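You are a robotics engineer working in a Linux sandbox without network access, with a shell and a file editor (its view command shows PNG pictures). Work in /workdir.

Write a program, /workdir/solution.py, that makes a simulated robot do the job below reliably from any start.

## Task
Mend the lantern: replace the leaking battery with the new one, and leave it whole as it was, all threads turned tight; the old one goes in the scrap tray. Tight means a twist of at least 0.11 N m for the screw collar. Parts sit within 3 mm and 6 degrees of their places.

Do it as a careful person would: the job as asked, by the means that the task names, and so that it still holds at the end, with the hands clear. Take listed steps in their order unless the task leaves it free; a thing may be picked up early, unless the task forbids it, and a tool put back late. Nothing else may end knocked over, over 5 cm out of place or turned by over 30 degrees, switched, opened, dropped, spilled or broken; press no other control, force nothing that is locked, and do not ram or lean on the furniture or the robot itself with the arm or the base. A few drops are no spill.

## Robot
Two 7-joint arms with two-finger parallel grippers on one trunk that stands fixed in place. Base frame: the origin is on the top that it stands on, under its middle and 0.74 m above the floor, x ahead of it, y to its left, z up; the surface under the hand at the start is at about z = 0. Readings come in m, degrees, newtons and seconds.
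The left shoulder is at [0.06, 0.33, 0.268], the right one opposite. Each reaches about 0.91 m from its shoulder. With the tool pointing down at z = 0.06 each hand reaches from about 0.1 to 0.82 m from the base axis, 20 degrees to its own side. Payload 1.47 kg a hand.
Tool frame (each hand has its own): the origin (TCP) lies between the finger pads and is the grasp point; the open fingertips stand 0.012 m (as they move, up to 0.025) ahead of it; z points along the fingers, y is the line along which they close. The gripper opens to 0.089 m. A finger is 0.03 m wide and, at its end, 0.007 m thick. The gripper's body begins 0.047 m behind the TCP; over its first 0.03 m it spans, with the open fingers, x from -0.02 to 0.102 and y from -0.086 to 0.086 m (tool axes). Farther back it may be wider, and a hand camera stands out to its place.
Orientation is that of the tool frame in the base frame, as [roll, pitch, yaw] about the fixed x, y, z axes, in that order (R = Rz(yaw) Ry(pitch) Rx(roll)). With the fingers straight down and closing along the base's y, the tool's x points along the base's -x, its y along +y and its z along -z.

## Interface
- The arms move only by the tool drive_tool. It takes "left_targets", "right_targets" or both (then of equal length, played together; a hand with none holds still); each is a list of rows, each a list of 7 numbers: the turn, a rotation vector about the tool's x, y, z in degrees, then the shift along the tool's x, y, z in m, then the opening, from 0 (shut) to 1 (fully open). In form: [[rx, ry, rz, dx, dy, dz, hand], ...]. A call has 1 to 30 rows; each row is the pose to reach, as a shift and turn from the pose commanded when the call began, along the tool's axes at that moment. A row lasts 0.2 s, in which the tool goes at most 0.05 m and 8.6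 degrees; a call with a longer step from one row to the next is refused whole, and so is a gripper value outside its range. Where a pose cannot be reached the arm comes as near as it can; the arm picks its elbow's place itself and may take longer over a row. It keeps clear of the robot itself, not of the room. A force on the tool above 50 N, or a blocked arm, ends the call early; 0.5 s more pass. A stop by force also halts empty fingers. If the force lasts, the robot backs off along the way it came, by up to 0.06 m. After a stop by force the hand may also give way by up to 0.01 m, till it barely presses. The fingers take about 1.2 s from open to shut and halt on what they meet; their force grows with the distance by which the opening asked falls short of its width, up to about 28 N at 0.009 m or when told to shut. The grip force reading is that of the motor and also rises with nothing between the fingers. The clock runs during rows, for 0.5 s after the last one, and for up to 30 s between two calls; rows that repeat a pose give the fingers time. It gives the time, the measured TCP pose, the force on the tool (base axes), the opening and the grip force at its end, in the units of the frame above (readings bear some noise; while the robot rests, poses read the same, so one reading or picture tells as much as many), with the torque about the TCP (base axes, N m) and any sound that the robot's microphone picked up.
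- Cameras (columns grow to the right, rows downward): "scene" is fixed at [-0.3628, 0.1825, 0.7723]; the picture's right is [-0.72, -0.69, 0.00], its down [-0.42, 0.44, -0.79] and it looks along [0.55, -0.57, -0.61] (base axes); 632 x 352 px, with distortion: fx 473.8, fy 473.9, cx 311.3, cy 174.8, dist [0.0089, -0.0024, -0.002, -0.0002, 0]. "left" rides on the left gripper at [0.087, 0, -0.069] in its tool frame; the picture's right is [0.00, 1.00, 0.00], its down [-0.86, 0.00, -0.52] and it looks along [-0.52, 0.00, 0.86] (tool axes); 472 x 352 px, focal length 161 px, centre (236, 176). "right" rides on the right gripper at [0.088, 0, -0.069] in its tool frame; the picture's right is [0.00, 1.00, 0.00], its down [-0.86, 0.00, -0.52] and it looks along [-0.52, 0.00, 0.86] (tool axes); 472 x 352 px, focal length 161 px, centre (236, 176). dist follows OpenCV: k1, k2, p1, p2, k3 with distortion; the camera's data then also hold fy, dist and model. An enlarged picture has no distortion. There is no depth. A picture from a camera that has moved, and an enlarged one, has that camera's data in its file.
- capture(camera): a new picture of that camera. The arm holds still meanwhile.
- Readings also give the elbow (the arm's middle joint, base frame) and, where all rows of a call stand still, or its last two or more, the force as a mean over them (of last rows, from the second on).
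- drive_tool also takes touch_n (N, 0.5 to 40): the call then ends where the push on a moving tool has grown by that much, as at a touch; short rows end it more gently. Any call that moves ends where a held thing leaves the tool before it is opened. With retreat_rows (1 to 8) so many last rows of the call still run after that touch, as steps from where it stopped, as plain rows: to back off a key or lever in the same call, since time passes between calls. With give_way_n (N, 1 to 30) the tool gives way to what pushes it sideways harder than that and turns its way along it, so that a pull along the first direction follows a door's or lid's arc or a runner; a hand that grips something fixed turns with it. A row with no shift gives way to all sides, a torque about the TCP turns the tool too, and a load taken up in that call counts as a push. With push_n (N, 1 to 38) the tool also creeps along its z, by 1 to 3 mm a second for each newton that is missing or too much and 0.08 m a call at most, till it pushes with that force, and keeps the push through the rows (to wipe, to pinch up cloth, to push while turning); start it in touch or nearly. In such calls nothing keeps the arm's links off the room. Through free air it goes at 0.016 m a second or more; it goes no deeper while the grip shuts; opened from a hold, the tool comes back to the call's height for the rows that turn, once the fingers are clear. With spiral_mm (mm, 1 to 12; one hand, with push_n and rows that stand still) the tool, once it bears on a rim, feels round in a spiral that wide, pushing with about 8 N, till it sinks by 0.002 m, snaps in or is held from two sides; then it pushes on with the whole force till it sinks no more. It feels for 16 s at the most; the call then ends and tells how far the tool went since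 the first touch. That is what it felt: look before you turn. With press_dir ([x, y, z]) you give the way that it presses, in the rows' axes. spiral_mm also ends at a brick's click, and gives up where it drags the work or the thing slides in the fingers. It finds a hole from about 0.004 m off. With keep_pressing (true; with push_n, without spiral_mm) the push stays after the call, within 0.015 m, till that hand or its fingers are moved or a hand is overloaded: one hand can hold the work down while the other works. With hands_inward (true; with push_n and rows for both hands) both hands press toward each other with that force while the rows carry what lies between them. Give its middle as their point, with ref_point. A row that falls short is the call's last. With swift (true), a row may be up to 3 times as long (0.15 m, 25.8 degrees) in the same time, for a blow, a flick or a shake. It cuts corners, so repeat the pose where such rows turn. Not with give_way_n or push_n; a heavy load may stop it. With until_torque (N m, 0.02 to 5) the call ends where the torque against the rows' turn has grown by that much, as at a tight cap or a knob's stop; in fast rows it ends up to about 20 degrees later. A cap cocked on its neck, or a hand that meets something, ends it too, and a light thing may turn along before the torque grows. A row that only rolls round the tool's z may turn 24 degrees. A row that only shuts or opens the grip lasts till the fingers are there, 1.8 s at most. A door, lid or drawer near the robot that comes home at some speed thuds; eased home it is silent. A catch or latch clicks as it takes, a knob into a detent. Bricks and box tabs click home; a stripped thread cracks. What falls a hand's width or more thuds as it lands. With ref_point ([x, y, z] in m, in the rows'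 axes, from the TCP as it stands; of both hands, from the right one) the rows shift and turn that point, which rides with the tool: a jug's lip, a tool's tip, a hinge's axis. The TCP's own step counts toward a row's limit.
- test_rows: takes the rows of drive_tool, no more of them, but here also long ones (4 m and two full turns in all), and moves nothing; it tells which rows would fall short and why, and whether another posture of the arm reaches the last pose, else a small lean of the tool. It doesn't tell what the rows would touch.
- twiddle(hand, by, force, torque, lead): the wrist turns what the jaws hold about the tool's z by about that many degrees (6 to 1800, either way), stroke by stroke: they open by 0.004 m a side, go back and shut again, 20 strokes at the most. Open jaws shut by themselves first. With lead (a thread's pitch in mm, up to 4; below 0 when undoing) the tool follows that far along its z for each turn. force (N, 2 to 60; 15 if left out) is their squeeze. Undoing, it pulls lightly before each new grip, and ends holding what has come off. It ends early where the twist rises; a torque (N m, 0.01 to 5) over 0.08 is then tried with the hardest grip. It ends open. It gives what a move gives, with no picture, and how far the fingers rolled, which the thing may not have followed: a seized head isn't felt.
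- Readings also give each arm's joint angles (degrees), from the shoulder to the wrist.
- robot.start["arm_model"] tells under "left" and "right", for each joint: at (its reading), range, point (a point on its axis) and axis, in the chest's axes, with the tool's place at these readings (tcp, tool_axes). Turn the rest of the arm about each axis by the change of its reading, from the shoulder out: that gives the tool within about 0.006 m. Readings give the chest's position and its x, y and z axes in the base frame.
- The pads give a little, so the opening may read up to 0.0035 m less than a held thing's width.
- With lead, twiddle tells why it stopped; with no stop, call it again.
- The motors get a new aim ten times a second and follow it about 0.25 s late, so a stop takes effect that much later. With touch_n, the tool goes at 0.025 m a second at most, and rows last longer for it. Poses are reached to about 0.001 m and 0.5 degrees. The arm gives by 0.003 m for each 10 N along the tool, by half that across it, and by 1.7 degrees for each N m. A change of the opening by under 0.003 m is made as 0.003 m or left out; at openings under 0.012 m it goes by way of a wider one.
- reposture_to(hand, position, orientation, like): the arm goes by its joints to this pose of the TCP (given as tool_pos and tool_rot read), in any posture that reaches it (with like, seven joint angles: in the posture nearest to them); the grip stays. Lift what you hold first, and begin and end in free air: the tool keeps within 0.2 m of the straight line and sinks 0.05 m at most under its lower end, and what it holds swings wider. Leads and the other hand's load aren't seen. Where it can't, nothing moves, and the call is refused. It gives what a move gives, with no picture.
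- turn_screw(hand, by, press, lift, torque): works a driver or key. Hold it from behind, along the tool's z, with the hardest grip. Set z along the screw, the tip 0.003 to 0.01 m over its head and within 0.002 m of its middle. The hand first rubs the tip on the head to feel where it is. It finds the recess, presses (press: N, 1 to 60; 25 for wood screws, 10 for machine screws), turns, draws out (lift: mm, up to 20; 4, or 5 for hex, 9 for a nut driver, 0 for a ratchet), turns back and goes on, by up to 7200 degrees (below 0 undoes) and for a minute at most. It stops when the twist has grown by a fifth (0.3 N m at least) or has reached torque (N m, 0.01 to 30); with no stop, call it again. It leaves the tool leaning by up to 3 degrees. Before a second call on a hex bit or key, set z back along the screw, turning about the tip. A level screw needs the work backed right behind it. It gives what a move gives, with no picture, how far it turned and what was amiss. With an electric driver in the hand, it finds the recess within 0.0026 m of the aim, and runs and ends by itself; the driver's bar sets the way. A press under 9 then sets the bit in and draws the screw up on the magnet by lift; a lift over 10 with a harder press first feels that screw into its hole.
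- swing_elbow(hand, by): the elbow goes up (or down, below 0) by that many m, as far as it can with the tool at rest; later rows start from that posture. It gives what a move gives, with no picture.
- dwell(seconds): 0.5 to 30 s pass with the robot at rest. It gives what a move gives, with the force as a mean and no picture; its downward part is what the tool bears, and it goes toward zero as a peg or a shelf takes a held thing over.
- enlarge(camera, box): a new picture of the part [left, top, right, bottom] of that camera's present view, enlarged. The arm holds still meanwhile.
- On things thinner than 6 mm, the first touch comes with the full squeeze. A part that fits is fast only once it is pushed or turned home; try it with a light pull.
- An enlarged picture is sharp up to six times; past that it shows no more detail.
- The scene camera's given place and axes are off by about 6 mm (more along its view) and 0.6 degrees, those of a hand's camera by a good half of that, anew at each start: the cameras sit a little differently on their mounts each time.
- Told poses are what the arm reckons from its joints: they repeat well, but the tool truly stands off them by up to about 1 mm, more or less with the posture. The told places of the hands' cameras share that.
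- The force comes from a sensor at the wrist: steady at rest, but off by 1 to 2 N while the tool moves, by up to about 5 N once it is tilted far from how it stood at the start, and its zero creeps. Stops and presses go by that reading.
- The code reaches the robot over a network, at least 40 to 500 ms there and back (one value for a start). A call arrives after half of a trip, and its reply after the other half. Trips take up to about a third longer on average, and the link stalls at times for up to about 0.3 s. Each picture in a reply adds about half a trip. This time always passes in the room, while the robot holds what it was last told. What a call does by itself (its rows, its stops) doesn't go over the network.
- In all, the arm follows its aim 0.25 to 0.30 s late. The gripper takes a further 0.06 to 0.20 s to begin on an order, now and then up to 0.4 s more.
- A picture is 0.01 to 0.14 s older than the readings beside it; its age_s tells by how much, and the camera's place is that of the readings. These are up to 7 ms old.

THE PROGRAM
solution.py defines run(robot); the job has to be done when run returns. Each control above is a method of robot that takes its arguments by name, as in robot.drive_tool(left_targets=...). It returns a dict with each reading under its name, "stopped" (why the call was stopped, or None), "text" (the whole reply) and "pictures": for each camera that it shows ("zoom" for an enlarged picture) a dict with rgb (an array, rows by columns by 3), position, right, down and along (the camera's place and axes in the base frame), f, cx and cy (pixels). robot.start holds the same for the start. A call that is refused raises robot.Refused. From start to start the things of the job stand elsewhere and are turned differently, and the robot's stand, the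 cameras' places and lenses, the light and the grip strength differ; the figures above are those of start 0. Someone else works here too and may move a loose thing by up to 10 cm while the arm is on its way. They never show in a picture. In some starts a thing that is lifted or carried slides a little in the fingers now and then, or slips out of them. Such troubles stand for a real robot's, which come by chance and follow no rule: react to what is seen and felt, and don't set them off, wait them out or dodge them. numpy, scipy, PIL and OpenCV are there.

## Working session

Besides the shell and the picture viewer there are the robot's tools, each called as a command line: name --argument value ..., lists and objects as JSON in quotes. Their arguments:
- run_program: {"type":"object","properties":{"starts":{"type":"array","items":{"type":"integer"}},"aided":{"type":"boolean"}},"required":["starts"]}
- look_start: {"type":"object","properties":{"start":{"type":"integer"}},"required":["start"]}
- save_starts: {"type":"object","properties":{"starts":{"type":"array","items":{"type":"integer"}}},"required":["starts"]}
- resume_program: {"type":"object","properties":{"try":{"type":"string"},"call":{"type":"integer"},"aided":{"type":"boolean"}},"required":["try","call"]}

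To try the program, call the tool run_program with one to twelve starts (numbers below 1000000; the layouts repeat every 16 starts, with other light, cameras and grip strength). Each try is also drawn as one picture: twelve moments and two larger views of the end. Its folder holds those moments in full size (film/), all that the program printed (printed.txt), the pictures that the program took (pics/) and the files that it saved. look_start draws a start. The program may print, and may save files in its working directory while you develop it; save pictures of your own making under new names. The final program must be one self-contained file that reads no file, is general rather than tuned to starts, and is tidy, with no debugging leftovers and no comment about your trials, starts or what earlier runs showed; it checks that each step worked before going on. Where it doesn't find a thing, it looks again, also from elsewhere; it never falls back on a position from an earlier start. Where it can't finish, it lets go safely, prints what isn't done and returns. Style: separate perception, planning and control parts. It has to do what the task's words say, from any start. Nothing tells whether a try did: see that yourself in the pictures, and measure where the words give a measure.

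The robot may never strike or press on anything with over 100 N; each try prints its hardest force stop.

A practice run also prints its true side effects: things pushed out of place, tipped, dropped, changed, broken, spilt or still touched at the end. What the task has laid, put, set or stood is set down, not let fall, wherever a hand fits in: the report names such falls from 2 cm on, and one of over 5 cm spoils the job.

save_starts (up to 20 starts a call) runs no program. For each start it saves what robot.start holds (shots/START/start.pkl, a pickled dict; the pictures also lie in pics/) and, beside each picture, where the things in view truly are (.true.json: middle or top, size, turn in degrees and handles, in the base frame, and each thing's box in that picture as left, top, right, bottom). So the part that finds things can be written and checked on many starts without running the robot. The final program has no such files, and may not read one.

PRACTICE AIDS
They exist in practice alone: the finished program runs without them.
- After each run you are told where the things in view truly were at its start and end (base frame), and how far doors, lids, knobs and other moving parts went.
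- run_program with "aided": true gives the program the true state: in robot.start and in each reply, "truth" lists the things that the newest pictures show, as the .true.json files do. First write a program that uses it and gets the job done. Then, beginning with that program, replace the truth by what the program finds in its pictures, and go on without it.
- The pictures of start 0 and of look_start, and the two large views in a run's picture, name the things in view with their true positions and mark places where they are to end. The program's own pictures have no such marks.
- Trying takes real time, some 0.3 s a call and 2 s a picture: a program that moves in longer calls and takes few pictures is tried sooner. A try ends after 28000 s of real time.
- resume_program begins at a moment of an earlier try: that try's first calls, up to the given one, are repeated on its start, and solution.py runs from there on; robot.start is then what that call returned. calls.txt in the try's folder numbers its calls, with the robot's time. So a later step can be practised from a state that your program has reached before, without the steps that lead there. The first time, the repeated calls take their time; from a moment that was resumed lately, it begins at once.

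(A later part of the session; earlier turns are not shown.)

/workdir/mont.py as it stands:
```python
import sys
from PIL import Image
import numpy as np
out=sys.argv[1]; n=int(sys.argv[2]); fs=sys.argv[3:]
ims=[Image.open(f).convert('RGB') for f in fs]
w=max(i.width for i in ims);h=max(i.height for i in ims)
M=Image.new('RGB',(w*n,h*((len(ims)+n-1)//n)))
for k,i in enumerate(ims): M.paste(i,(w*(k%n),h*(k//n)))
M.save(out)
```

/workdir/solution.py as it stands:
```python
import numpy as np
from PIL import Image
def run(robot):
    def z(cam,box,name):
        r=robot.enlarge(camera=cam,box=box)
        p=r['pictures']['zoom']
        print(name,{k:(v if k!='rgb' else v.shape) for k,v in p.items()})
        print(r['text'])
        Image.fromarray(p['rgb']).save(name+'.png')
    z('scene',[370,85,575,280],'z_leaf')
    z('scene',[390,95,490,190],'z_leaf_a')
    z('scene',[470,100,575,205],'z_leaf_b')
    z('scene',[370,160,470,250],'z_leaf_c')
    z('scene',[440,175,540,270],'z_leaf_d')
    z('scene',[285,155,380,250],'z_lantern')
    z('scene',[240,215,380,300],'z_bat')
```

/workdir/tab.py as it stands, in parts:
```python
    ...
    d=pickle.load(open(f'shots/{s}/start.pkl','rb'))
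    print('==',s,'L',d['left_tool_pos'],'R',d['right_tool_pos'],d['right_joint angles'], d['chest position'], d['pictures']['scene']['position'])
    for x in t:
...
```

View /workdir/pics/m.png

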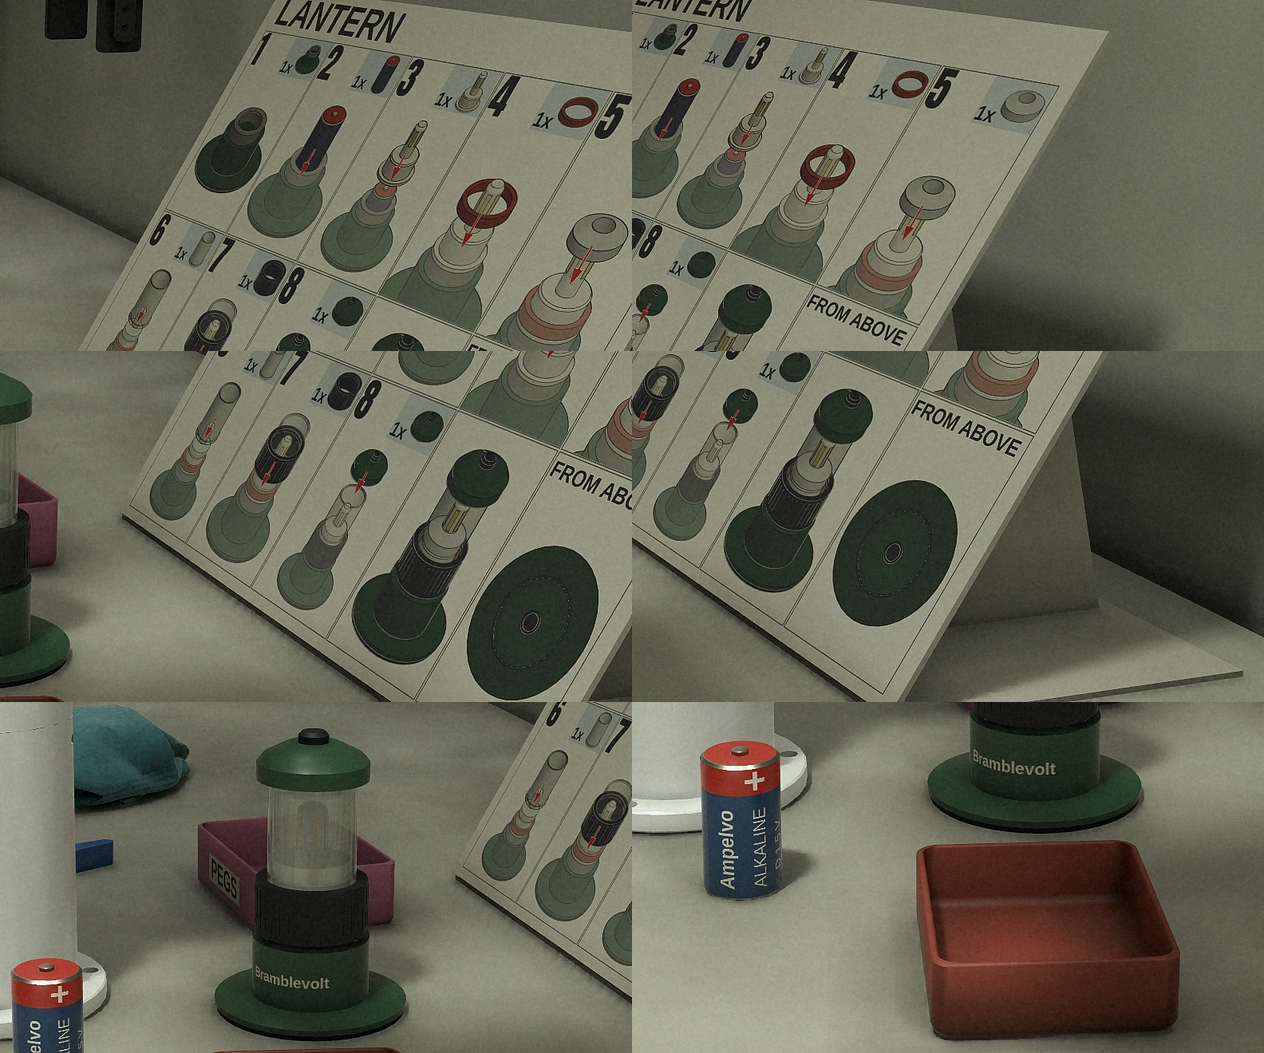

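```bash
cd /workdir; cat > kin.py <<'E'
import numpy as np, pickle
from scipy.spatial.transform import Rotation as Rot
from scipy.optimize import least_squares
class Arm:
    def __init__(s,start,hand):
        m=start['arm_model'][hand]; c=np.array(start['chest position']); A=np.array(start['chest axes']).T
        s.at=np.array(m['at']); s.rng=np.array(m['range'])
        s.P=np.array(m['point'])@A.T+c; s.W=np.array(m['axis'])@A.T; s.W/=np.linalg.norm(s.W,axis=1)[:,None]
        s.tcp=A@np.array(m['tcp'])+c; s.R=A@np.array(m['tool_axes']).T
    def fk(s,q,pts=False):
        R=np.eye(3);t=np.zeros(3);out=[]
        for i in range(7):
            out.append(R@s.P[i]+t)
            Ri=Rot.from_rotvec(s.W[i]*np.radians(q[i]-s.at[i])).as_matrix()
            t=R@(s.P[i]-Ri@s.P[i])+t; R=R@Ri
        if pts: return R@s.tcp+t,R@s.R,np.array(out)
        return R@s.tcp+t,R@s.R
    def ik(s,p,R,q0,w=1e-4):
        def f(q):
            a,B=s.fk(q); return np.r_[(a-p)*10,Rot.from_matrix(B@R.T).as_rotvec(),w*(q-q0)*np.array([1,1,5,1,5,1,1])*0.1]
        r=least_squares(f,np.clip(q0,s.rng[:,0]+1,s.rng[:,1]-1),bounds=(s.rng[:,0],s.rng[:,1]))
        return r.x,np.linalg.norm(r.fun[:6])
def down(a):
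    "tool pointing down with its x (camera side) toward heading a (deg)"
    a=np.radians(a); x=np.array([np.cos(a),np.sin(a),0]); z=np.array([0,0,-1.]); return np.c_[x,np.cross(z,x),z]
if __name__=='__main__':
    np.set_printoptions(precision=3,suppress=True,linewidth=200)
    d=pickle.load(open('shots/6/start.pkl','rb'))
    for hand in ['right','left']:
        A=Arm(d,hand)
        print(A.fk(np.array([0,0,0,90,0,90,0]),True))
    A=Arm(d,'right')
    for r in [0.1,0.13,0.16,0.2,0.25,0.3]:
        for z in [0.03,0.07,0.13,0.2,0.3,0.4]:
            q,e=A.ik(np.array([0.06+r,-0.33,z]),down(0),np.array([0,-20,0,150,0,50,0.]))
            print(r,z,q.round(0),round(e,3))
E
python3 kin.py
```

```text
(array([ 0.531, -0.33 ,  0.392]), array([[ 1., -0.,  0.],
       [-0., -1., -0.],
       [ 0.,  0., -1.]]), array([[ 0.06 , -0.33 ,  0.268],
       [ 0.06 , -0.33 ,  0.268],
       [ 0.06 , -0.33 ,  0.561],
       [ 0.112, -0.33 ,  0.561],
       [ 0.455, -0.33 ,  0.638],
       [ 0.455, -0.33 ,  0.638],
       [ 0.531, -0.33 ,  0.542]]))
(array([0.531, 0.33 , 0.392]), array([[ 1., -0.,  0.],
       [-0., -1., -0.],
       [ 0.,  0., -1.]]), array([[0.06 , 0.33 , 0.268],
       [0.06 , 0.33 , 0.268],
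       [0.06 , 0.33 , 0.561],
       [0.112, 0.33 , 0.561],
       [0.455, 0.33 , 0.638],
       [0.455, 0.33 , 0.638],
       [0.531, 0.33 , 0.542]]))
0.1 0.03 [  43. -116.  -93.  181.  -81.  126.   50.] 0.256
0.1 0.07 [  48. -116.  -71.  181.  -62.  123.   53.] 0.196
0.1 0.13 [  44. -116.  -37.  181.  -36.  116.   45.] 0.028
0.1 0.2 [ -0. -94.  -0. 172.  -0. 102.  -0.] 0.0
0.1 0.3 [ -0. -80.  -0. 153.  -0. 107.  -0.] 0.0
0.1 0.4 [ -0. -68.  -0. 132.  -0. 116.  -0.] 0.0
0.13 0.03 [  43. -116.  -94.  181.  -86.  122.   48.] 0.155
0.13 0.07 [  48. -116.  -73.  181.  -69.  119.   51.] 0.098
0.13 0.13 [ 32. -99. -35. 181. -34.  98.  33.] 0.0
0.13 0.2 [ -0. -83.  -0. 171.  -0.  92.  -0.] 0.0
0.13 0.3 [ -0. -73.  -0. 152.  -0. 102.  -0.] 0.0
0.13 0.4 [ -0. -63.  -0. 131.  -0. 111.  -0.] 0.0
0.16 0.03 [  44. -109.  -93.  181.  -90.  111.   46.] 0.054
0.16 0.07 [  48. -116.  -76.  181.  -76.  116.   49.] 0.003
0.16 0.13 [ -0. -73.  -0. 180.  -0.  73.  -0.] 0.0
0.16 0.2 [ -0. -73.  -0. 169.  -0.  84.  -0.] 0.0
0.16 0.3 [ -0. -67.  -0. 150.  -0.  96.  -0.] 0.0
0.16 0.4 [ -0. -58.  -0. 130.  -0. 108.  -0.] 0.0
0.2 0.03 [ 22. -32. -38. 181. -39.  31.  23.] 0.0
0.2 0.07 [  5. -44.  -8. 181.  -9.  43.   5.] 0.0
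0.2 0.13 [ -0. -56.  -0. 175.  -0.  61.  -0.] 0.0
0.2 0.2 [ -0. -60.  -0. 165.  -0.  75.  -0.] 0.0
0.2 0.3 [ -0. -57.  -0. 148.  -0.  90.  -0.] 0.0
0.2 0.4 [ -0. -50.  -0. 128.  -0. 103.  -0.] 0.0
0.25 0.03 [ -0. -15.   0. 173.  -0.  22.  -0.] 0.0
0.25 0.07 [ -0. -27.  -0. 172.  -0.  35.  -0.] 0.0
0.25 0.13 [ -0. -39.  -0. 167.  -0.  51.  -0.] 0.0
0.25 0.2 [ -0. -45.  -0. 159.  -0.  67.  -0.] 0.0
0.25 0.3 [ -0. -46.  -0. 143.  -0.  83.  -0.] 0.0
0.25 0.4 [ -0. -41.  -0. 123.  -0.  98.  -0.] 0.0
0.3 0.03 [ -0.  -6.  -0. 164.  -0.  22.  -0.] 0.0
0.3 0.07 [ -0. -15.  -0. 163.  -0.  32.  -0.] 0.0
0.3 0.13 [ -0. -25.  -0. 159.  -0.  47.  -0.] 0.0
0.3 0.2 [ -0. -33.  -0. 151.  -0.  61.  -0.] 0.0
0.3 0.3 [ -0. -35.  -0. 137.   0.  79.  -0.] 0.0
0.3 0.4 [ -0. -32.  -0. 118.   0.  94.  -0.] 0.0
```

```bash
cd /workdir; cat > xlib.py <<'E'
import numpy as np, time, pickle
from PIL import Image
from scipy.spatial.transform import Rotation as Rot
from scipy.optimize import least_squares
np.set_printoptions(precision=4,suppress=True,linewidth=200)
def down(a,tilt=0):
    a=np.radians(a); x=np.array([np.cos(a),np.sin(a),0]); z=np.array([0,0,-1.]); R=np.c_[x,np.cross(z,x),z]
    return R@Rot.from_euler('y',tilt,degrees=True).as_matrix()
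class H:
    def __init__(s,robot,side):
        s.r=robot; s.side=side; s.last=robot.start; s.sync(); s.g=min(1,s.last[side+'_opening']/0.0888)
    def sync(s):
        s.p=np.array(s.last[s.side+'_tool_pos']); s.R=Rot.from_euler('xyz',s.last[s.side+'_tool_rot'],degrees=True).as_matrix()
    def show(s,tag=''):
        r=s.last;k=s.side
        extra=[l for l in r['text'].split('\n') if not l.startswith(('time_s','left_','right_','chest'))]
        print(tag,'t',r['time_s'],'p',r[k+'_tool_pos'],r[k+'_tool_rot'],'F',r[k+'_contact_force'],'T',r[k+'_ft_torque'],'o',r[k+'_opening'],r[k+'_grip_force'],'q',r[k+'_joint angles'],r['stopped'] or '',extra or '')
    def go(s,p=None,R=None,g=None,step=0.04,ang=8,hold=0,tag='',n=None,**kw):
        p=s.p if p is None else np.array(p,float); R=s.R if R is None else R; g=s.g if g is None else g
        while True:
            d=s.R.T@(p-s.p); w=Rot.from_matrix(s.R.T@R).as_rotvec(degrees=True)
            N=n or max(1,int(np.ceil(max(np.linalg.norm(d)/step,np.linalg.norm(w)/ang))))
            m=min(N,30-hold)
            rows=[[*(w*k/N),*(d*k/N),g] for k in range(1,m+1)]
            rows+= [rows[-1]]*hold
            s.last=s.r.drive_tool(**{s.side+'_targets':[[float(v) for v in r] for r in rows]},**kw); s.g=g
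            if s.last['stopped'] or 'push_n' in kw or 'give_way_n' in kw: s.sync(); break
            s.p=s.p+s.R@d*m/N; s.R=s.R@Rot.from_rotvec(w*m/N,degrees=True).as_matrix()
            if m==N: break
        s.show(tag); return s.last
    def up(s,dz,**kw): return s.go(s.p+[0,0,dz],**kw)
    def grip(s,w,**kw): return s.go(g=min(1,w/0.0888),**kw)
    def call(s,name,**kw):
        s.last=getattr(s.r,name)(**kw); s.sync(); s.show(name); return s.last
    def repost(s,p,R,like=None):
        kw={} if like is None else dict(like=[float(v) for v in like])
        return s.call('reposture_to',hand=s.side,position=[float(v) for v in p],orientation=[float(v) for v in Rot.from_matrix(R).as_euler('xyz',degrees=True)],**kw)
    def snap(s,name,cam=None,box=None,at=None,size=0.1):
        cam=cam or s.side
        if at is not None:
            if cam=='scene': c=SC[0] or s.r.capture(camera=cam)['pictures'][cam]; SC[0]=c
            else:
                Rm=s.R; al=np.array([-.517,0,.856]); c=dict(position=s.p+Rm@[0.087,0,-0.069],right=Rm@[0,1,0],along=Rm@al,down=Rm@np.cross(al,[0,1,0]),f=161,cx=236,cy=176)
            v=np.array(at)-c['position']; z=v@c['along']; u=c['cx']+c['f']*(v@c['right'])/z; w=c['cy']+c['f']*(v@c['down'])/z; h=c['f']*size/z/2
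            W,Hh=(632,352) if cam=='scene' else (472,352)
            box=[int(max(0,u-h)),int(max(0,w-h)),int(min(W,u+h)),int(min(Hh,w+h))]
        if box is None: r=s.r.capture(camera=cam); p=r['pictures'][cam]
        else: r=s.r.enlarge(camera=cam,box=box); p=r['pictures']['zoom']
        Image.fromarray(p['rgb']).save(name+'.png'); pickle.dump((p,s.last[s.side+'_tool_pos'],s.last[s.side+'_tool_rot'],r.get('truth')),open(name+'.pkl','wb'))
        return r
SC=[None]
def truth(r,names=None):
    t=r.get('truth'); t=t['things'] if isinstance(t,dict) else t
    for x in t or []:
        if any(k in x['name'] for k in ('lantern','batt','lamp u','refl','collar','ring','gasket','seal')) and 'leaflet' not in x['name']:
            print('      ',{k:v for k,v in x.items() if k!='box'})
E
cat > exp.py <<'E'
def run(robot):
    h=H(robot,'left'); L=np.array([0.32,0.479,0])
    print(robot.start.keys()); truth(robot.start)
    a=30
    r=h.go(L+[0,0,0.25],down(a)); print(r.keys(), r['pictures'].keys()); print(r['text'])
    h.go(L+[0.0,0,0.19]); h.snap('a0'); h.snap('a1',at=L+[0,0,0.09],size=0.2)
    h.go(L+[0,0,0.125]); h.snap('a2')
    h.grip(0.05); r=h.snap('a3'); truth(r)
    for k in range(8):
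        h.up(0.002,hold=2)
    r=h.snap('a4'); truth(r)
    h.up(0.03,step=0.01,hold=2)
    r=h.snap('a5'); truth(r)
E
cat xlib.py exp.py > solution.py
```

```text
(no output)
```

run_program --starts '[7]' --aided true

```text
start 7: the program ran to its end; ended at 23 s after 19 calls; force stops 0; side effects: lantern hood is still touched; picture: runs/004_start7/film.png
truly, at the start (base frame, m): lantern base middle [0.32, 0.479, 0.026], turned 81.0 degrees; screw collar middle [0.32, 0.479, 0.057], turned 81.0 degrees; lantern hood middle [0.32, 0.479, 0.134], turned 81.0 degrees; clothes peg middle [0.315, 0.05, 0.008], turned 160.0 degrees; clothes peg middle [0.215, 0.06, 0.008], turned -158.0 degrees; torch box middle [0.305, 0.72, 0.019], turned 178.0 degrees; teal t-shirt middle [0.173, -0.18, 0.022], its own corners (two of the hem, then the upper outer ends) [[0.223, -0.157, 0.003], [0.169, -0.186, 0.002], [0.141, -0.118, 0.001], [0.217, -0.295, 0.002]], the middle of its top edge [0.128, -0.215, 0.002], 22% lying open
truly, at the end (base frame, m): lantern base middle [0.32, 0.479, 0.071], turned 81.0 degrees; new battery middle [0.241, 0.348, 0.031], turned 6.0 degrees; lamp unit middle [0.32, 0.479, 0.127], turned 81.0 degrees; seal ring middle [0.32, 0.479, 0.104], turned 81.0 degrees; reflector middle [0.32, 0.479, 0.126], turned 81.0 degrees; lantern globe middle [0.32, 0.479, 0.14], turned 81.0 degrees; screw collar middle [0.32, 0.479, 0.103], turned 81.0 degrees; lantern hood middle [0.32, 0.479, 0.18], turned 81.0 degrees; scrap tray top [0.167, 0.462, 0.004], turned -171.0 degrees; scrap tray middle [0.167, 0.462, 0.015], turned -171.0 degrees; torch box middle [0.305, 0.72, 0.019], turned 178.0 degrees; clothes peg middle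 [0.315, 0.05, 0.008], turned 160.0 degrees; cell box middle [0.17, 0.72, 0.012], turned -175.0 degrees; clothes peg middle [0.215, 0.06, 0.008], turned -158.0 degrees; candle box middle [0.3, 0.81, 0.015], turned -178.0 degrees; night lamp box middle [0.16, 0.81, 0.02], turned 176.0 degrees
t': 0, 'foot_top_z': [0.015, 0.067]}
       {'name': 'new battery', 'centre': [0.241, 0.348, 0.031], 'size': [0.033, 0.033, 0.061], 'yaw': 6.0, 'tilt': 0, 'foot_top_z': [0.0, 0.061]}
       {'name': 'lamp unit', 'centre': [0.32, 0.48, 0.097], 'size': [0.051, 0.051, 0.059], 'yaw': 81.0, 'tilt': 0, 'foot_top_z': [0.067, 0.126]}
       {'name': 'seal ring', 'centre': [0.32, 0.48, 0.074], 'size': [0.051, 0.051, 0.008], 'yaw': 81.0, 'tilt': 0, 'foot_top_z': [0.07, 0.078]}
       {'name': 'reflector', 'centre': [0.32, 0.479, 0.096], 'size': [0.041, 0.041, 0.013], 'yaw': 81.0, 'tilt': 0, 'foot_top_z': [0.089, 0.102]}
       {'name': 'lantern globe', 'centre': [0.32, 0.479, 0.11], 'size': [0.051, 0.051, 0.062], 'yaw': 81.0, 'tilt': 0, 'foot_top_z': [0.079, 0.141]}
       {'name': 'screw collar', 'centre': [0.321, 0.479, 0.073], 'size': [0.059, 0.059, 0.028], 'yaw': 81.0, 'tilt': 0, 'foot_top_z': [0.059, 0.087]}
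       {'name': 'lantern hood', 'centre': [0.32, 0.479, 0.15], 'size': [0.059, 0.059, 0.032], 'yaw': 81.0, 'tilt': 0, 'foot_top_z': [0.134, 0.166]}
 t 23.0 p [0.3197, 0.4788, 0.1708] [179.9, 0.0, 30.0] F [-0.1, 0.1, -7.4] T [-0.02, -0.02, 0.0] o 0.0585 27.2 q [-24.3, -30.6, -5.4, 154.8, -3.2, 55.7, 2.9]  ["left joints allow a turn about the tool's z of: [230.0, -230.0]", 'head pan, tilt: [60.5, 53.3]']
       {'name': 'lantern base', 'centre': [0.32, 0.479, 0.071], 'size': [0.102, 0.102, 0.052], 'yaw': 81.0, 'tilt': 0, 'foot_top_z': [0.045, 0.098]}
       {'name': 'new battery', 'centre': [0.241, 0.348, 0.031], 'size': [0.033, 0.033, 0.061], 'yaw': 6.0, 'tilt': 0, 'foot_top_z': [0.0, 0.061]}
       {'name': 'lamp unit', 'centre': [0.32, 0.479, 0.127], 'size': [0.051, 0.051, 0.059], 'yaw': 81.0, 'tilt': 0, 'foot_top_z': [0.097, 0.156]}
       {'name': 'seal ring', 'centre': [0.32, 0.479, 0.104], 'size': [0.051, 0.051, 0.008], 'yaw': 81.0, 'tilt': 0, 'foot_top_z': [0.1, 0.108]}
       {'name': 'reflector', 'centre': [0.32, 0.479, 0.126], 'size': [0.041, 0.041, 0.013], 'yaw': 81.0, 'tilt': 0, 'foot_top_z': [0.119, 0.132]}
       {'name': 'lantern globe', 'centre': [0.32, 0.479, 0.14], 'size': [0.051, 0.051, 0.062], 'yaw': 81.0, 'tilt': 0, 'foot_top_z': [0.109, 0.171]}
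       {'name': 'screw collar', 'centre': [0.32, 0.479, 0.103], 'size': [0.059, 0.059, 0.028], 'yaw': 81.0, 'tilt': 0, 'foot_top_z': [0.089, 0.117]}
       {'name': 'lantern hood', 'centre': [0.32, 0.479, 0.18], 'size': [0.059, 0.059, 0.032], 'yaw': 81.0, 'tilt': 0, 'foot_top_z': [0.164, 0.196]}
```

```bash
cd /workdir; D=runs/004_start7; grep -v "^       {" $D/printed.txt | cut -c1-330; cat $D/calls.txt | head -30; ls $D/pics | head -30; python3 mont.py pics/m.png 3 $D/a[0-5].png
```

```text
dict_keys(['stopped', 'text', 'time_s', 'left_tool_pos', 'left_tool_rot', 'left_contact_force', 'left_ft_torque', 'left_opening', 'left_grip_force', 'left_joint angles', 'left_elbow', 'right_tool_pos', 'right_tool_rot', 'right_contact_force', 'right_ft_torque', 'right_opening', 'right_grip_force', 'right_joint angles', 'right_el
 t 4.5 p [0.32, 0.4792, 0.2501] [179.9, -0.1, 29.9] F [-0.4, 0.3, 0.2] T [-0.05, -0.06, 0.0] o 0.0888 0.0 q [-24.5, -35.2, -4.5, 144.5, -2.6, 70.5, 2.6]  ["left joints allow a turn about the tool's z of: [250.0, -250.0]", 'head pan, tilt: [60.5, 53.3]']
dict_keys(['stopped', 'text', 'time_s', 'left_tool_pos', 'left_tool_rot', 'left_contact_force', 'left_ft_torque', 'left_opening', 'left_grip_force', 'left_joint angles', 'left_elbow', 'right_tool_pos', 'right_tool_rot', 'right_contact_force', 'right_ft_torque', 'right_opening', 'right_grip_force', 'right_joint angles', 'right_el
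time_s: 4.5
left_tool_pos: [0.32, 0.4792, 0.2501]
left_tool_rot: [179.9, -0.1, 29.9]
left_contact_force: [-0.4, 0.3, 0.2]
left_ft_torque: [-0.05, -0.06, 0.0]
left_opening: 0.0888
left_grip_force: 0.0
left_joint angles: [-24.5, -35.2, -4.5, 144.5, -2.6, 70.5, 2.6]
left_elbow: [-0.0569, 0.282, 0.5381]
right_tool_pos: [0.4609, 0.0394, 0.2637]
right_tool_rot: [-180.0, 0.0, -180.0]
right_contact_force: [0.1, 0.0, -0.1]
right_ft_torque: [0.0, 0.01, 0.0]
right_opening: 0.0888
right_grip_force: 0.1
right_joint angles: [35.9, 13.6, 7.7, 94.2, -1.9, 72.4, -136.1]
right_elbow: [0.1529, -0.2539, 0.5411]
left joints allow a turn about the tool's z of: [250.0, -250.0]
chest position: [0.0001, -0.0002, 0.268]
chest axes: [[1.0, 0.0, 0.0], [0.0, 1.0, 0.0], [0.0, 0.0, 1.0]]
head pan, tilt: [60.5, 53.3]
 t 5.6 p [0.3201, 0.479, 0.1898] [179.9, 0.1, 30.0] F [-0.3, 0.2, -0.1] T [-0.04, -0.02, 0.01] o 0.0888 0.0 q [-24.5, -32.0, -5.1, 152.5, -3.0, 59.5, 2.8]  ["left joints allow a turn about the tool's z of: [240.0, -240.0]", 'head pan, tilt: [60.5, 53.3]']
 t 7.4 p [0.3199, 0.479, 0.1245] [179.9, 0.1, 30.0] F [-0.2, 0.1, 0.2] T [-0.01, -0.04, 0.0] o 0.0888 0.0 q [-24.4, -24.8, -5.8, 159.1, -3.3, 45.7, 2.7]  ["left joints allow a turn about the tool's z of: [220.0, -220.0]", 'head pan, tilt: [60.5, 53.3]']
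 t 10.1 p [0.3199, 0.479, 0.1249] [179.9, 0.0, 30.0] F [-0.3, 0.1, 0.2] T [-0.02, -0.05, 0.01] o 0.0585 27.2 q [-24.4, -25.0, -5.9, 159.2, -3.3, 45.6, 2.6]  ["left joints allow a turn about the tool's z of: [220.0, -220.0]", 'head pan, tilt: [60.5, 53.3]']
 t 11.8 p [0.3195, 0.479, 0.1255] [179.9, 0.0, 30.0] F [-0.5, -0.4, -4.2] T [0.02, -0.03, 0.01] o 0.0585 27.3 q [-24.4, -25.1, -5.9, 159.2, -3.3, 45.8, 2.6]  ["left joints allow a turn about the tool's z of: [220.0, -220.0]", 'head pan, tilt: [60.5, 53.3]']
 t 13.1 p [0.3204, 0.479, 0.1265] [179.9, 0.0, 30.0] F [-0.4, 0.0, -7.2] T [0.0, -0.05, 0.0] o 0.0585 27.4 q [-24.3, -25.1, -5.8, 159.0, -3.3, 46.0, 2.7]  ["left joints allow a turn about the tool's z of: [220.0, -220.0]", 'head pan, tilt: [60.5, 53.3]']
 t 14.4 p [0.3201, 0.479, 0.1291] [179.9, 0.0, 30.0] F [-0.5, 0.0, -7.3] T [0.01, -0.08, 0.0] o 0.0585 27.0 q [-24.3, -25.5, -5.8, 158.8, -3.3, 46.6, 2.7]  ["left joints allow a turn about the tool's z of: [220.0, -220.0]", 'head pan, tilt: [60.5, 53.3]']
 t 15.7 p [0.3195, 0.4791, 0.1329] [179.9, 0.0, 30.0] F [-0.2, 0.5, -7.3] T [-0.06, -0.04, 0.0] o 0.0585 27.4 q [-24.4, -26.0, -5.8, 158.5, -3.3, 47.5, 2.7]  ["left joints allow a turn about the tool's z of: [220.0, -220.0]", 'head pan, tilt: [60.5, 53.3]']
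 t 17.0 p [0.3197, 0.4795, 0.1343] [179.9, 0.0, 30.0] F [-0.4, 0.0, -7.2] T [0.0, -0.06, 0.0] o 0.0585 27.7 q [-24.4, -26.3, -5.8, 158.4, -3.3, 47.9, 2.7]  ["left joints allow a turn about the tool's z of: [220.0, -220.0]", 'head pan, tilt: [60.5, 53.3]']
 t 18.3 p [0.3198, 0.4784, 0.1368] [179.9, 0.0, 30.0] F [-0.2, -0.2, -7.2] T [0.04, -0.04, 0.0] o 0.0585 27.1 q [-24.3, -26.6, -5.7, 158.2, -3.3, 48.4, 2.8]  ["left joints allow a turn about the tool's z of: [220.0, -220.0]", 'head pan, tilt: [60.5, 53.3]']
 t 19.6 p [0.3199, 0.4793, 0.1389] [179.9, 0.0, 30.0] F [-0.6, -0.1, -7.2] T [0.01, -0.09, 0.0] o 0.0585 27.7 q [-24.4, -26.8, -5.7, 157.9, -3.3, 48.9, 2.7]  ["left joints allow a turn about the tool's z of: [220.0, -220.0]", 'head pan, tilt: [60.5, 53.3]']
 t 20.9 p [0.3198, 0.4792, 0.1405] [179.9, 0.0, 30.0] F [-0.4, 0.3, -7.4] T [-0.05, -0.05, 0.0] o 0.0585 27.2 q [-24.4, -27.1, -5.7, 157.8, -3.3, 49.2, 2.7]  ["left joints allow a turn about the tool's z of: [220.0, -220.0]", 'head pan, tilt: [60.5, 53.3]']
 t 23.0 p [0.3197, 0.4788, 0.1708] [179.9, 0.0, 30.0] F [-0.1, 0.1, -7.4] T [-0.02, -0.02, 0.0] o 0.0585 27.2 q [-24.3, -30.6, -5.4, 154.8, -3.2, 55.7, 2.9]  ["left joints allow a turn about the tool's z of: [230.0, -230.0]", 'head pan, tilt: [60.5, 53.3]']
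1 4.5 s drive_tool
2 5.6 s drive_tool
3 5.8 s capture
4 6.1 s enlarge
5 7.4 s drive_tool
6 7.6 s capture
7 10.1 s drive_tool
8 10.2 s capture
9 11.8 s drive_tool
10 13.1 s drive_tool
11 14.4 s drive_tool
12 15.7 s drive_tool
13 17.0 s drive_tool
14 18.3 s drive_tool
15 19.6 s drive_tool
16 20.9 s drive_tool
17 21.1 s capture
18 23.0 s drive_tool
19 23.1 s capture
000_left.json
000_left.png
000_right.json
000_right.png
000_scene.json
000_scene.png
004_left.json
004_left.png
005_zoom.json
005_zoom.png
007_left.json
007_left.png
009_left.json
009_left.png
020_left.json
020_left.png
023_left.json
023_left.png
```

View /workdir/pics/m.png

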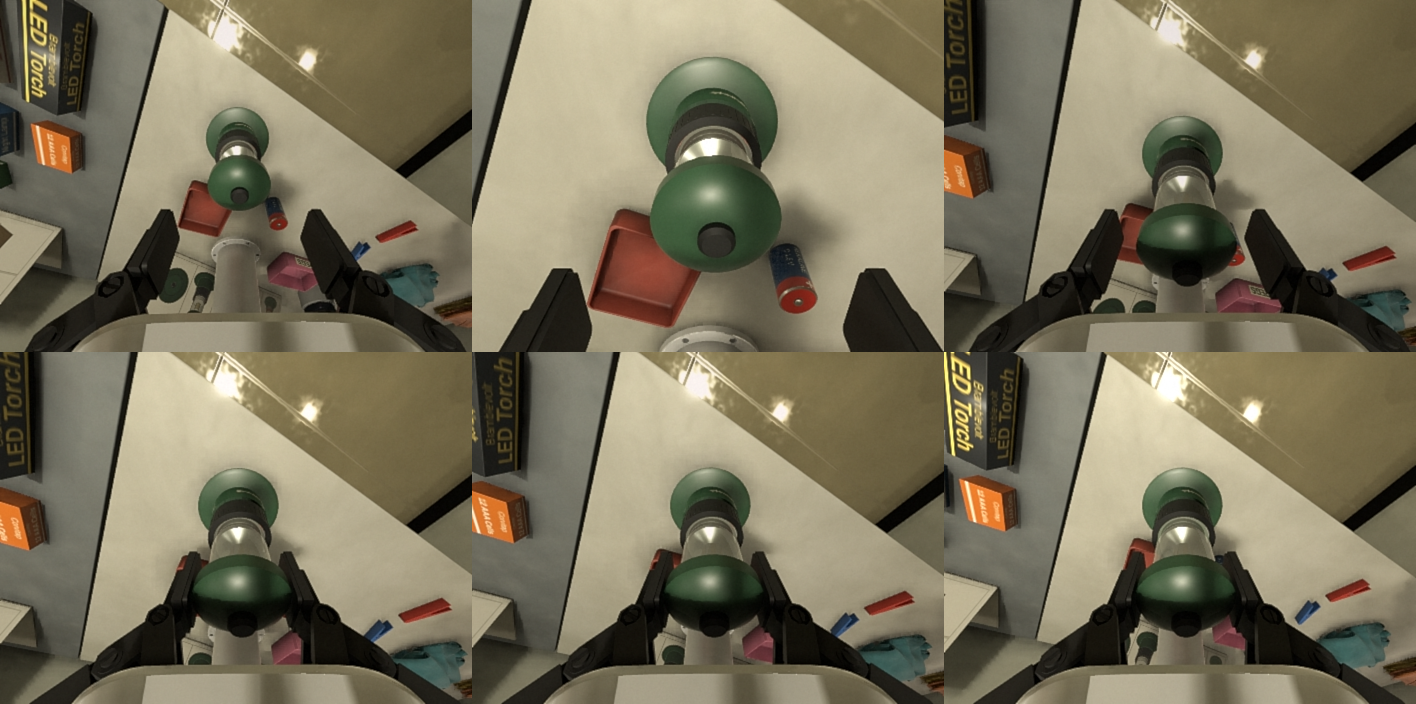

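```bash
cd /workdir; python3 - <<'E'
s=open('xlib.py').read()
s=s.replace("('time_s','left_','right_','chest')","('time_s','left_','right_','chest','head pan','left joints','right joints')")
s=s.replace("""print('      ',{k:v for k,v in x.items() if k!='box'})""","""out.append('%s %s y%s t%s %s'%(x['name'].split()[-1] if 'batt' not in x['name'] else x['name'],x['centre'],x['yaw'],x['tilt'],{k:v for k,v in x.items() if k not in ('box','name','centre','yaw','tilt','size','foot_top_z')} or ''))
    print('   TRUTH','; '.join(out))""").replace("    for x in t or []:","    out=[]\n    for x in t or []:")
open('xlib.py','w').write(s)
E
cat > exp.py <<'E'
def run(robot):
    h=H(robot,'right'); L=np.array([0.278,-0.442,0])
    h.go([0.28,-0.44,0.30],down(180))
    h.snap('b0')
    h.go([0.33,-0.44,0.25],down(180))
    h.snap('b1')
    k=0
    for y in (0,1):
      for x in range(4):
        h.snap('c%d'%k,box=[90+x*75,y*80+70,90+x*75+107,y*80+150]); k+=1
    h.go([0.28,-0.44,0.30],down(180))
    h.go(L+[0,0,0.25],down(90))
    h.go(L+[0,0,0.125]); h.grip(0.05); truth(h.snap('a0'))
    for k in range(8):
        h.go(R=down(90+5*(k+1)),hold=2)
    truth(h.snap('a1'))
    h.go(R=down(200),hold=2)
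    truth(h.snap('a2'))
    h.up(0.01,hold=2); truth(h.snap('a3'))
E
cat xlib.py exp.py > solution.py
```

```text
(no output)
```

run_program --starts '[9]' --aided true

```text
start 9: the program ran to its end; ended at 35 s after 30 calls; force stops 0; side effects: lantern hood is still touched; picture: runs/005_start9/film.png
truly, at the start (base frame, m): lantern base middle [0.278, -0.442, 0.026], turned -118.0 degrees; new battery middle [0.055, -0.597, 0.031], turned 52.0 degrees; lamp unit middle [0.278, -0.442, 0.082], turned -118.0 degrees; reflector middle [0.278, -0.442, 0.081], turned -118.0 degrees; lantern globe middle [0.278, -0.442, 0.094], turned -118.0 degrees; screw collar middle [0.278, -0.442, 0.057], turned -118.0 degrees; lantern hood middle [0.278, -0.442, 0.134], turned -118.0 degrees; scrap tray top [0.053, -0.472, 0.004], turned -166.0 degrees; torch box middle [0.045, -0.77, 0.019], turned -2.0 degrees; cell box middle [0.18, -0.77, 0.012], turned 5.0 degrees; candle box middle [0.05, -0.86, 0.015], turned 2.0 degrees; peg tub middle [0.265, -0.21, 0.02], turned -86.0 degrees; night lamp box middle [0.19, -0.86, 0.02], turned -4.0 degrees; teal t-shirt middle [0.177, 0.13, 0.022], its own corners (two of the hem, then the upper outer ends) [[0.126, 0.107, 0.003], [0.181, 0.136, 0.002], [0.209, 0.068, 0.001], [0.133, 0.245, 0.002]], the middle of its top edge [0.222, 0.165, 0.002], 22% lying open; scrap tray middle [0.053, -0.472, 0.015], turned -166.0 degrees; adaptor box middle [0.295, -0.89, 0.02], turned -86.0 degrees
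truly, at the end (base frame, m): lantern base middle [0.277, -0.441, 0.036], turned -118.0 degrees; new battery middle [0.055, -0.597, 0.031], turned 52.0 degrees; lamp unit middle [0.276, -0.442, 0.091], turned -33.0 degrees; reflector middle [0.277, -0.443, 0.09], turned -33.0 degrees; lantern globe middle [0.276, -0.442, 0.104], turned -9.0 degrees; screw collar middle [0.277, -0.442, 0.067], turned -118.0 degrees; lantern hood middle [0.276, -0.443, 0.144], turned -8.0 degrees; scrap tray top [0.053, -0.472, 0.004], turned -166.0 degrees; lantern leaflet middle [0.472, -0.442, 0.133], turned -86.0 degrees; scrap tray middle [0.053, -0.472, 0.015], turned -166.0 degrees; peg tub middle [0.265, -0.21, 0.02], turned -86.0 degrees; cell box middle [0.18, -0.77, 0.012], turned 5.0 degrees; clothes peg middle [0.135, -0.11, 0.008], turned 22.0 degrees; teal t-shirt middle [0.177, 0.13, 0.022], its own corners (two of the hem, then the upper outer ends) [[0.126, 0.107, 0.003], [0.181, 0.136, 0.002], [0.209, 0.068, 0.001], [0.133, 0.245, 0.002]], the middle of its top edge [0.222, 0.165, 0.002], 22% lying open; torch box middle [0.045, -0.77, 0.019], turned -2.0 degrees; clothes peg middle [0.035, -0.1, 0.008], turned -20.0 degrees
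5.0] F [-0.2, -0.1, 0.2] T [-0.02, 0.02, 0.01] o 0.0583 27.1 q [-115.9, -111.9, 56.0, 156.7, 66.9, 123.5, 172.2]  
 t 20.4 p [0.277, -0.4427, 0.1518] [-180.0, -0.3, 100.2] F [0.2, 0.0, 0.4] T [0.03, 0.02, 0.0] o 0.0583 27.7 q [-112.9, -107.7, 57.1, 157.0, 65.8, 119.1, 168.8]  
 t 21.8 p [0.2769, -0.4429, 0.1518] [180.0, -0.2, 105.0] F [0.3, -0.6, 0.1] T [0.0, 0.03, 0.01] o 0.0583 27.9 q [-109.9, -103.6, 57.8, 157.5, 64.6, 114.8, 165.9]  
 t 23.2 p [0.2771, -0.4426, 0.1517] [-179.9, -0.2, 110.1] F [0.0, 0.0, 0.1] T [-0.01, 0.02, 0.01] o 0.0583 27.0 q [-109.1, -102.6, 58.0, 157.5, 64.3, 113.7, 161.3]  
 t 24.6 p [0.2772, -0.4427, 0.1517] [-179.9, -0.2, 115.2] F [0.2, -0.2, 0.4] T [0.03, 0.03, 0.01] o 0.0583 28.0 q [-108.4, -101.5, 58.1, 157.6, 63.9, 112.6, 156.8]  
 t 25.9 p [0.2772, -0.4426, 0.1518] [-179.9, -0.2, 120.0] F [0.5, 0.3, 0.5] T [-0.01, 0.01, 0.02] o 0.0583 27.6 q [-108.3, -101.3, 58.1, 157.6, 63.9, 112.4, 152.1]  
 t 27.3 p [0.2772, -0.4425, 0.1518] [-179.9, -0.3, 125.2] F [0.4, 0.2, 0.2] T [-0.02, 0.02, 0.01] o 0.0583 27.5 q [-107.5, -100.1, 58.2, 157.7, 63.5, 111.3, 147.4]  
 t 28.9 p [0.2774, -0.4426, 0.1519] [-180.0, -0.3, 130.1] F [0.7, 0.7, 0.3] T [0.01, -0.03, 0.0] o 0.0583 27.5 q [-106.8, -99.0, 58.3, 157.8, 63.2, 110.2, 143.0]  
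   TRUTH base [0.278, -0.442, 0.026] y-118.0 t0 ; new battery [0.055, -0.597, 0.031] y52.0 t0 ; unit [0.278, -0.441, 0.082] y-92.0 t0 ; reflector [0.278, -0.442, 0.081] y-93.0 t0 ; globe [0.277, -0.442, 0.094] y-78.0 t1 ; collar [0.278, -0.442, 0.057] y-118.0 t0 ; hood [0.277, -0.442, 0.134] y-78.0 t1 
 t 32.4 p [0.2775, -0.4429, 0.1519] [179.9, 0.0, -159.9] F [0.0, 0.4, -0.2] T [0.01, -0.02, 0.02] o 0.0583 27.4 q [-99.2, -87.7, 58.1, 159.1, 59.0, 98.8, 78.6]  
   TRUTH base [0.278, -0.442, 0.026] y-118.0 t0 ; new battery [0.055, -0.597, 0.031] y52.0 t0 ; unit [0.277, -0.442, 0.082] y-33.0 t0 ; reflector [0.278, -0.443, 0.081] y-34.0 t0 ; globe [0.277, -0.442, 0.094] y-9.0 t1 ; collar [0.278, -0.442, 0.057] y-118.0 t0 ; hood [0.277, -0.443, 0.134] y-8.0 t1 
 t 34.2 p [0.2767, -0.4428, 0.1617] [179.9, 0.0, -160.0] F [0.3, -0.2, -7.4] T [0.02, 0.04, 0.0] o 0.0583 28.3 q [-99.6, -87.1, 56.1, 158.2, 57.0, 99.4, 78.6]  
   TRUTH base [0.277, -0.441, 0.036] y-118.0 t1 ; new battery [0.055, -0.597, 0.031] y52.0 t0 ; unit [0.276, -0.442, 0.091] y-33.0 t1 ; reflector [0.277, -0.442, 0.09] y-33.0 t1 ; globe [0.276, -0.442, 0.104] y-9.0 t1 ; collar [0.277, -0.442, 0.067] y-118.0 t1 ; hood [0.276, -0.443, 0.144] y-8.0 t1
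```

```bash
cd /workdir; D=runs/005_start9; head -8 $D/printed.txt | cut -c1-400; python3 mont.py pics/m.png 3 $D/b1.png $D/c[0-7].png
```

```text
 t 2.8 p [0.2798, -0.4392, 0.2995] [-179.9, 0.0, -180.0] F [0.0, -0.2, 0.0] T [0.02, 0.0, 0.0] o 0.0887 0.1 q [-69.3, -55.3, 26.8, 142.0, 21.7, 90.1, 126.8]  
 t 4.5 p [0.3298, -0.4398, 0.2503] [180.0, -0.2, -180.0] F [-0.1, 0.0, 0.2] T [0.01, -0.02, 0.01] o 0.0887 0.1 q [-71.0, -48.4, 37.4, 143.9, 27.4, 79.3, 130.3]  
 t 10.1 p [0.2802, -0.4396, 0.2997] [-179.9, 0.2, -180.0] F [0.3, -0.4, 0.2] T [0.07, 0.05, 0.01] o 0.0887 0.1 q [-69.4, -55.5, 26.7, 142.1, 21.9, 90.0, 126.6]  
 t 13.3 p [0.2781, -0.4419, 0.2503] [179.7, 0.1, 89.8] F [0.0, -0.1, 0.2] T [0.02, 0.01, 0.01] o 0.0887 0.1 q [-121.9, -96.6, 41.2, 144.2, 50.9, 122.0, 175.5]  
 t 14.9 p [0.2768, -0.4426, 0.1514] [179.9, -0.1, 90.0] F [0.2, 0.1, 0.1] T [-0.01, 0.04, 0.01] o 0.0887 0.0 q [-118.7, -115.8, 54.9, 156.5, 67.9, 127.4, 175.6]  ['right hand out of reach, approached as far as the arm can: row 4 (row 4: joint 2, 7 at its end (1 is at the shoulder); short by 0.027 m and 0.0 degrees)']
 t 17.2 p [0.277, -0.4425, 0.1518] [179.9, -0.1, 90.0] F [0.3, -0.1, 0.5] T [0.03, 0.04, 0.01] o 0.0583 27.8 q [-118.8, -115.7, 54.8, 156.4, 67.8, 127.4, 175.6]  
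   TRUTH base [0.278, -0.442, 0.026] y-118.0 t0 ; new battery [0.055, -0.597, 0.031] y52.0 t0 ; unit [0.278, -0.442, 0.082] y-118.0 t0 ; reflector [0.278, -0.442, 0.081] y-118.0 t0 ; globe [0.277, -0.442, 0.094] y-118.0 t1 ; collar [0.278, -0.442, 0.057] y-118.0 t0 ; hood [0.277, -0.442, 0.134] y-118.0 t1 
 t 19.0 p [0.2769, -0.4427, 0.1518] [-180.0, -0.2, 95.0] F [-0.2, -0.1, 0.2] T [-0.02, 0.02, 0.01] o 0.0583 27.1 q [-115.9, -111.9, 56.0, 156.7, 66.9, 123.5, 172.2]  
```

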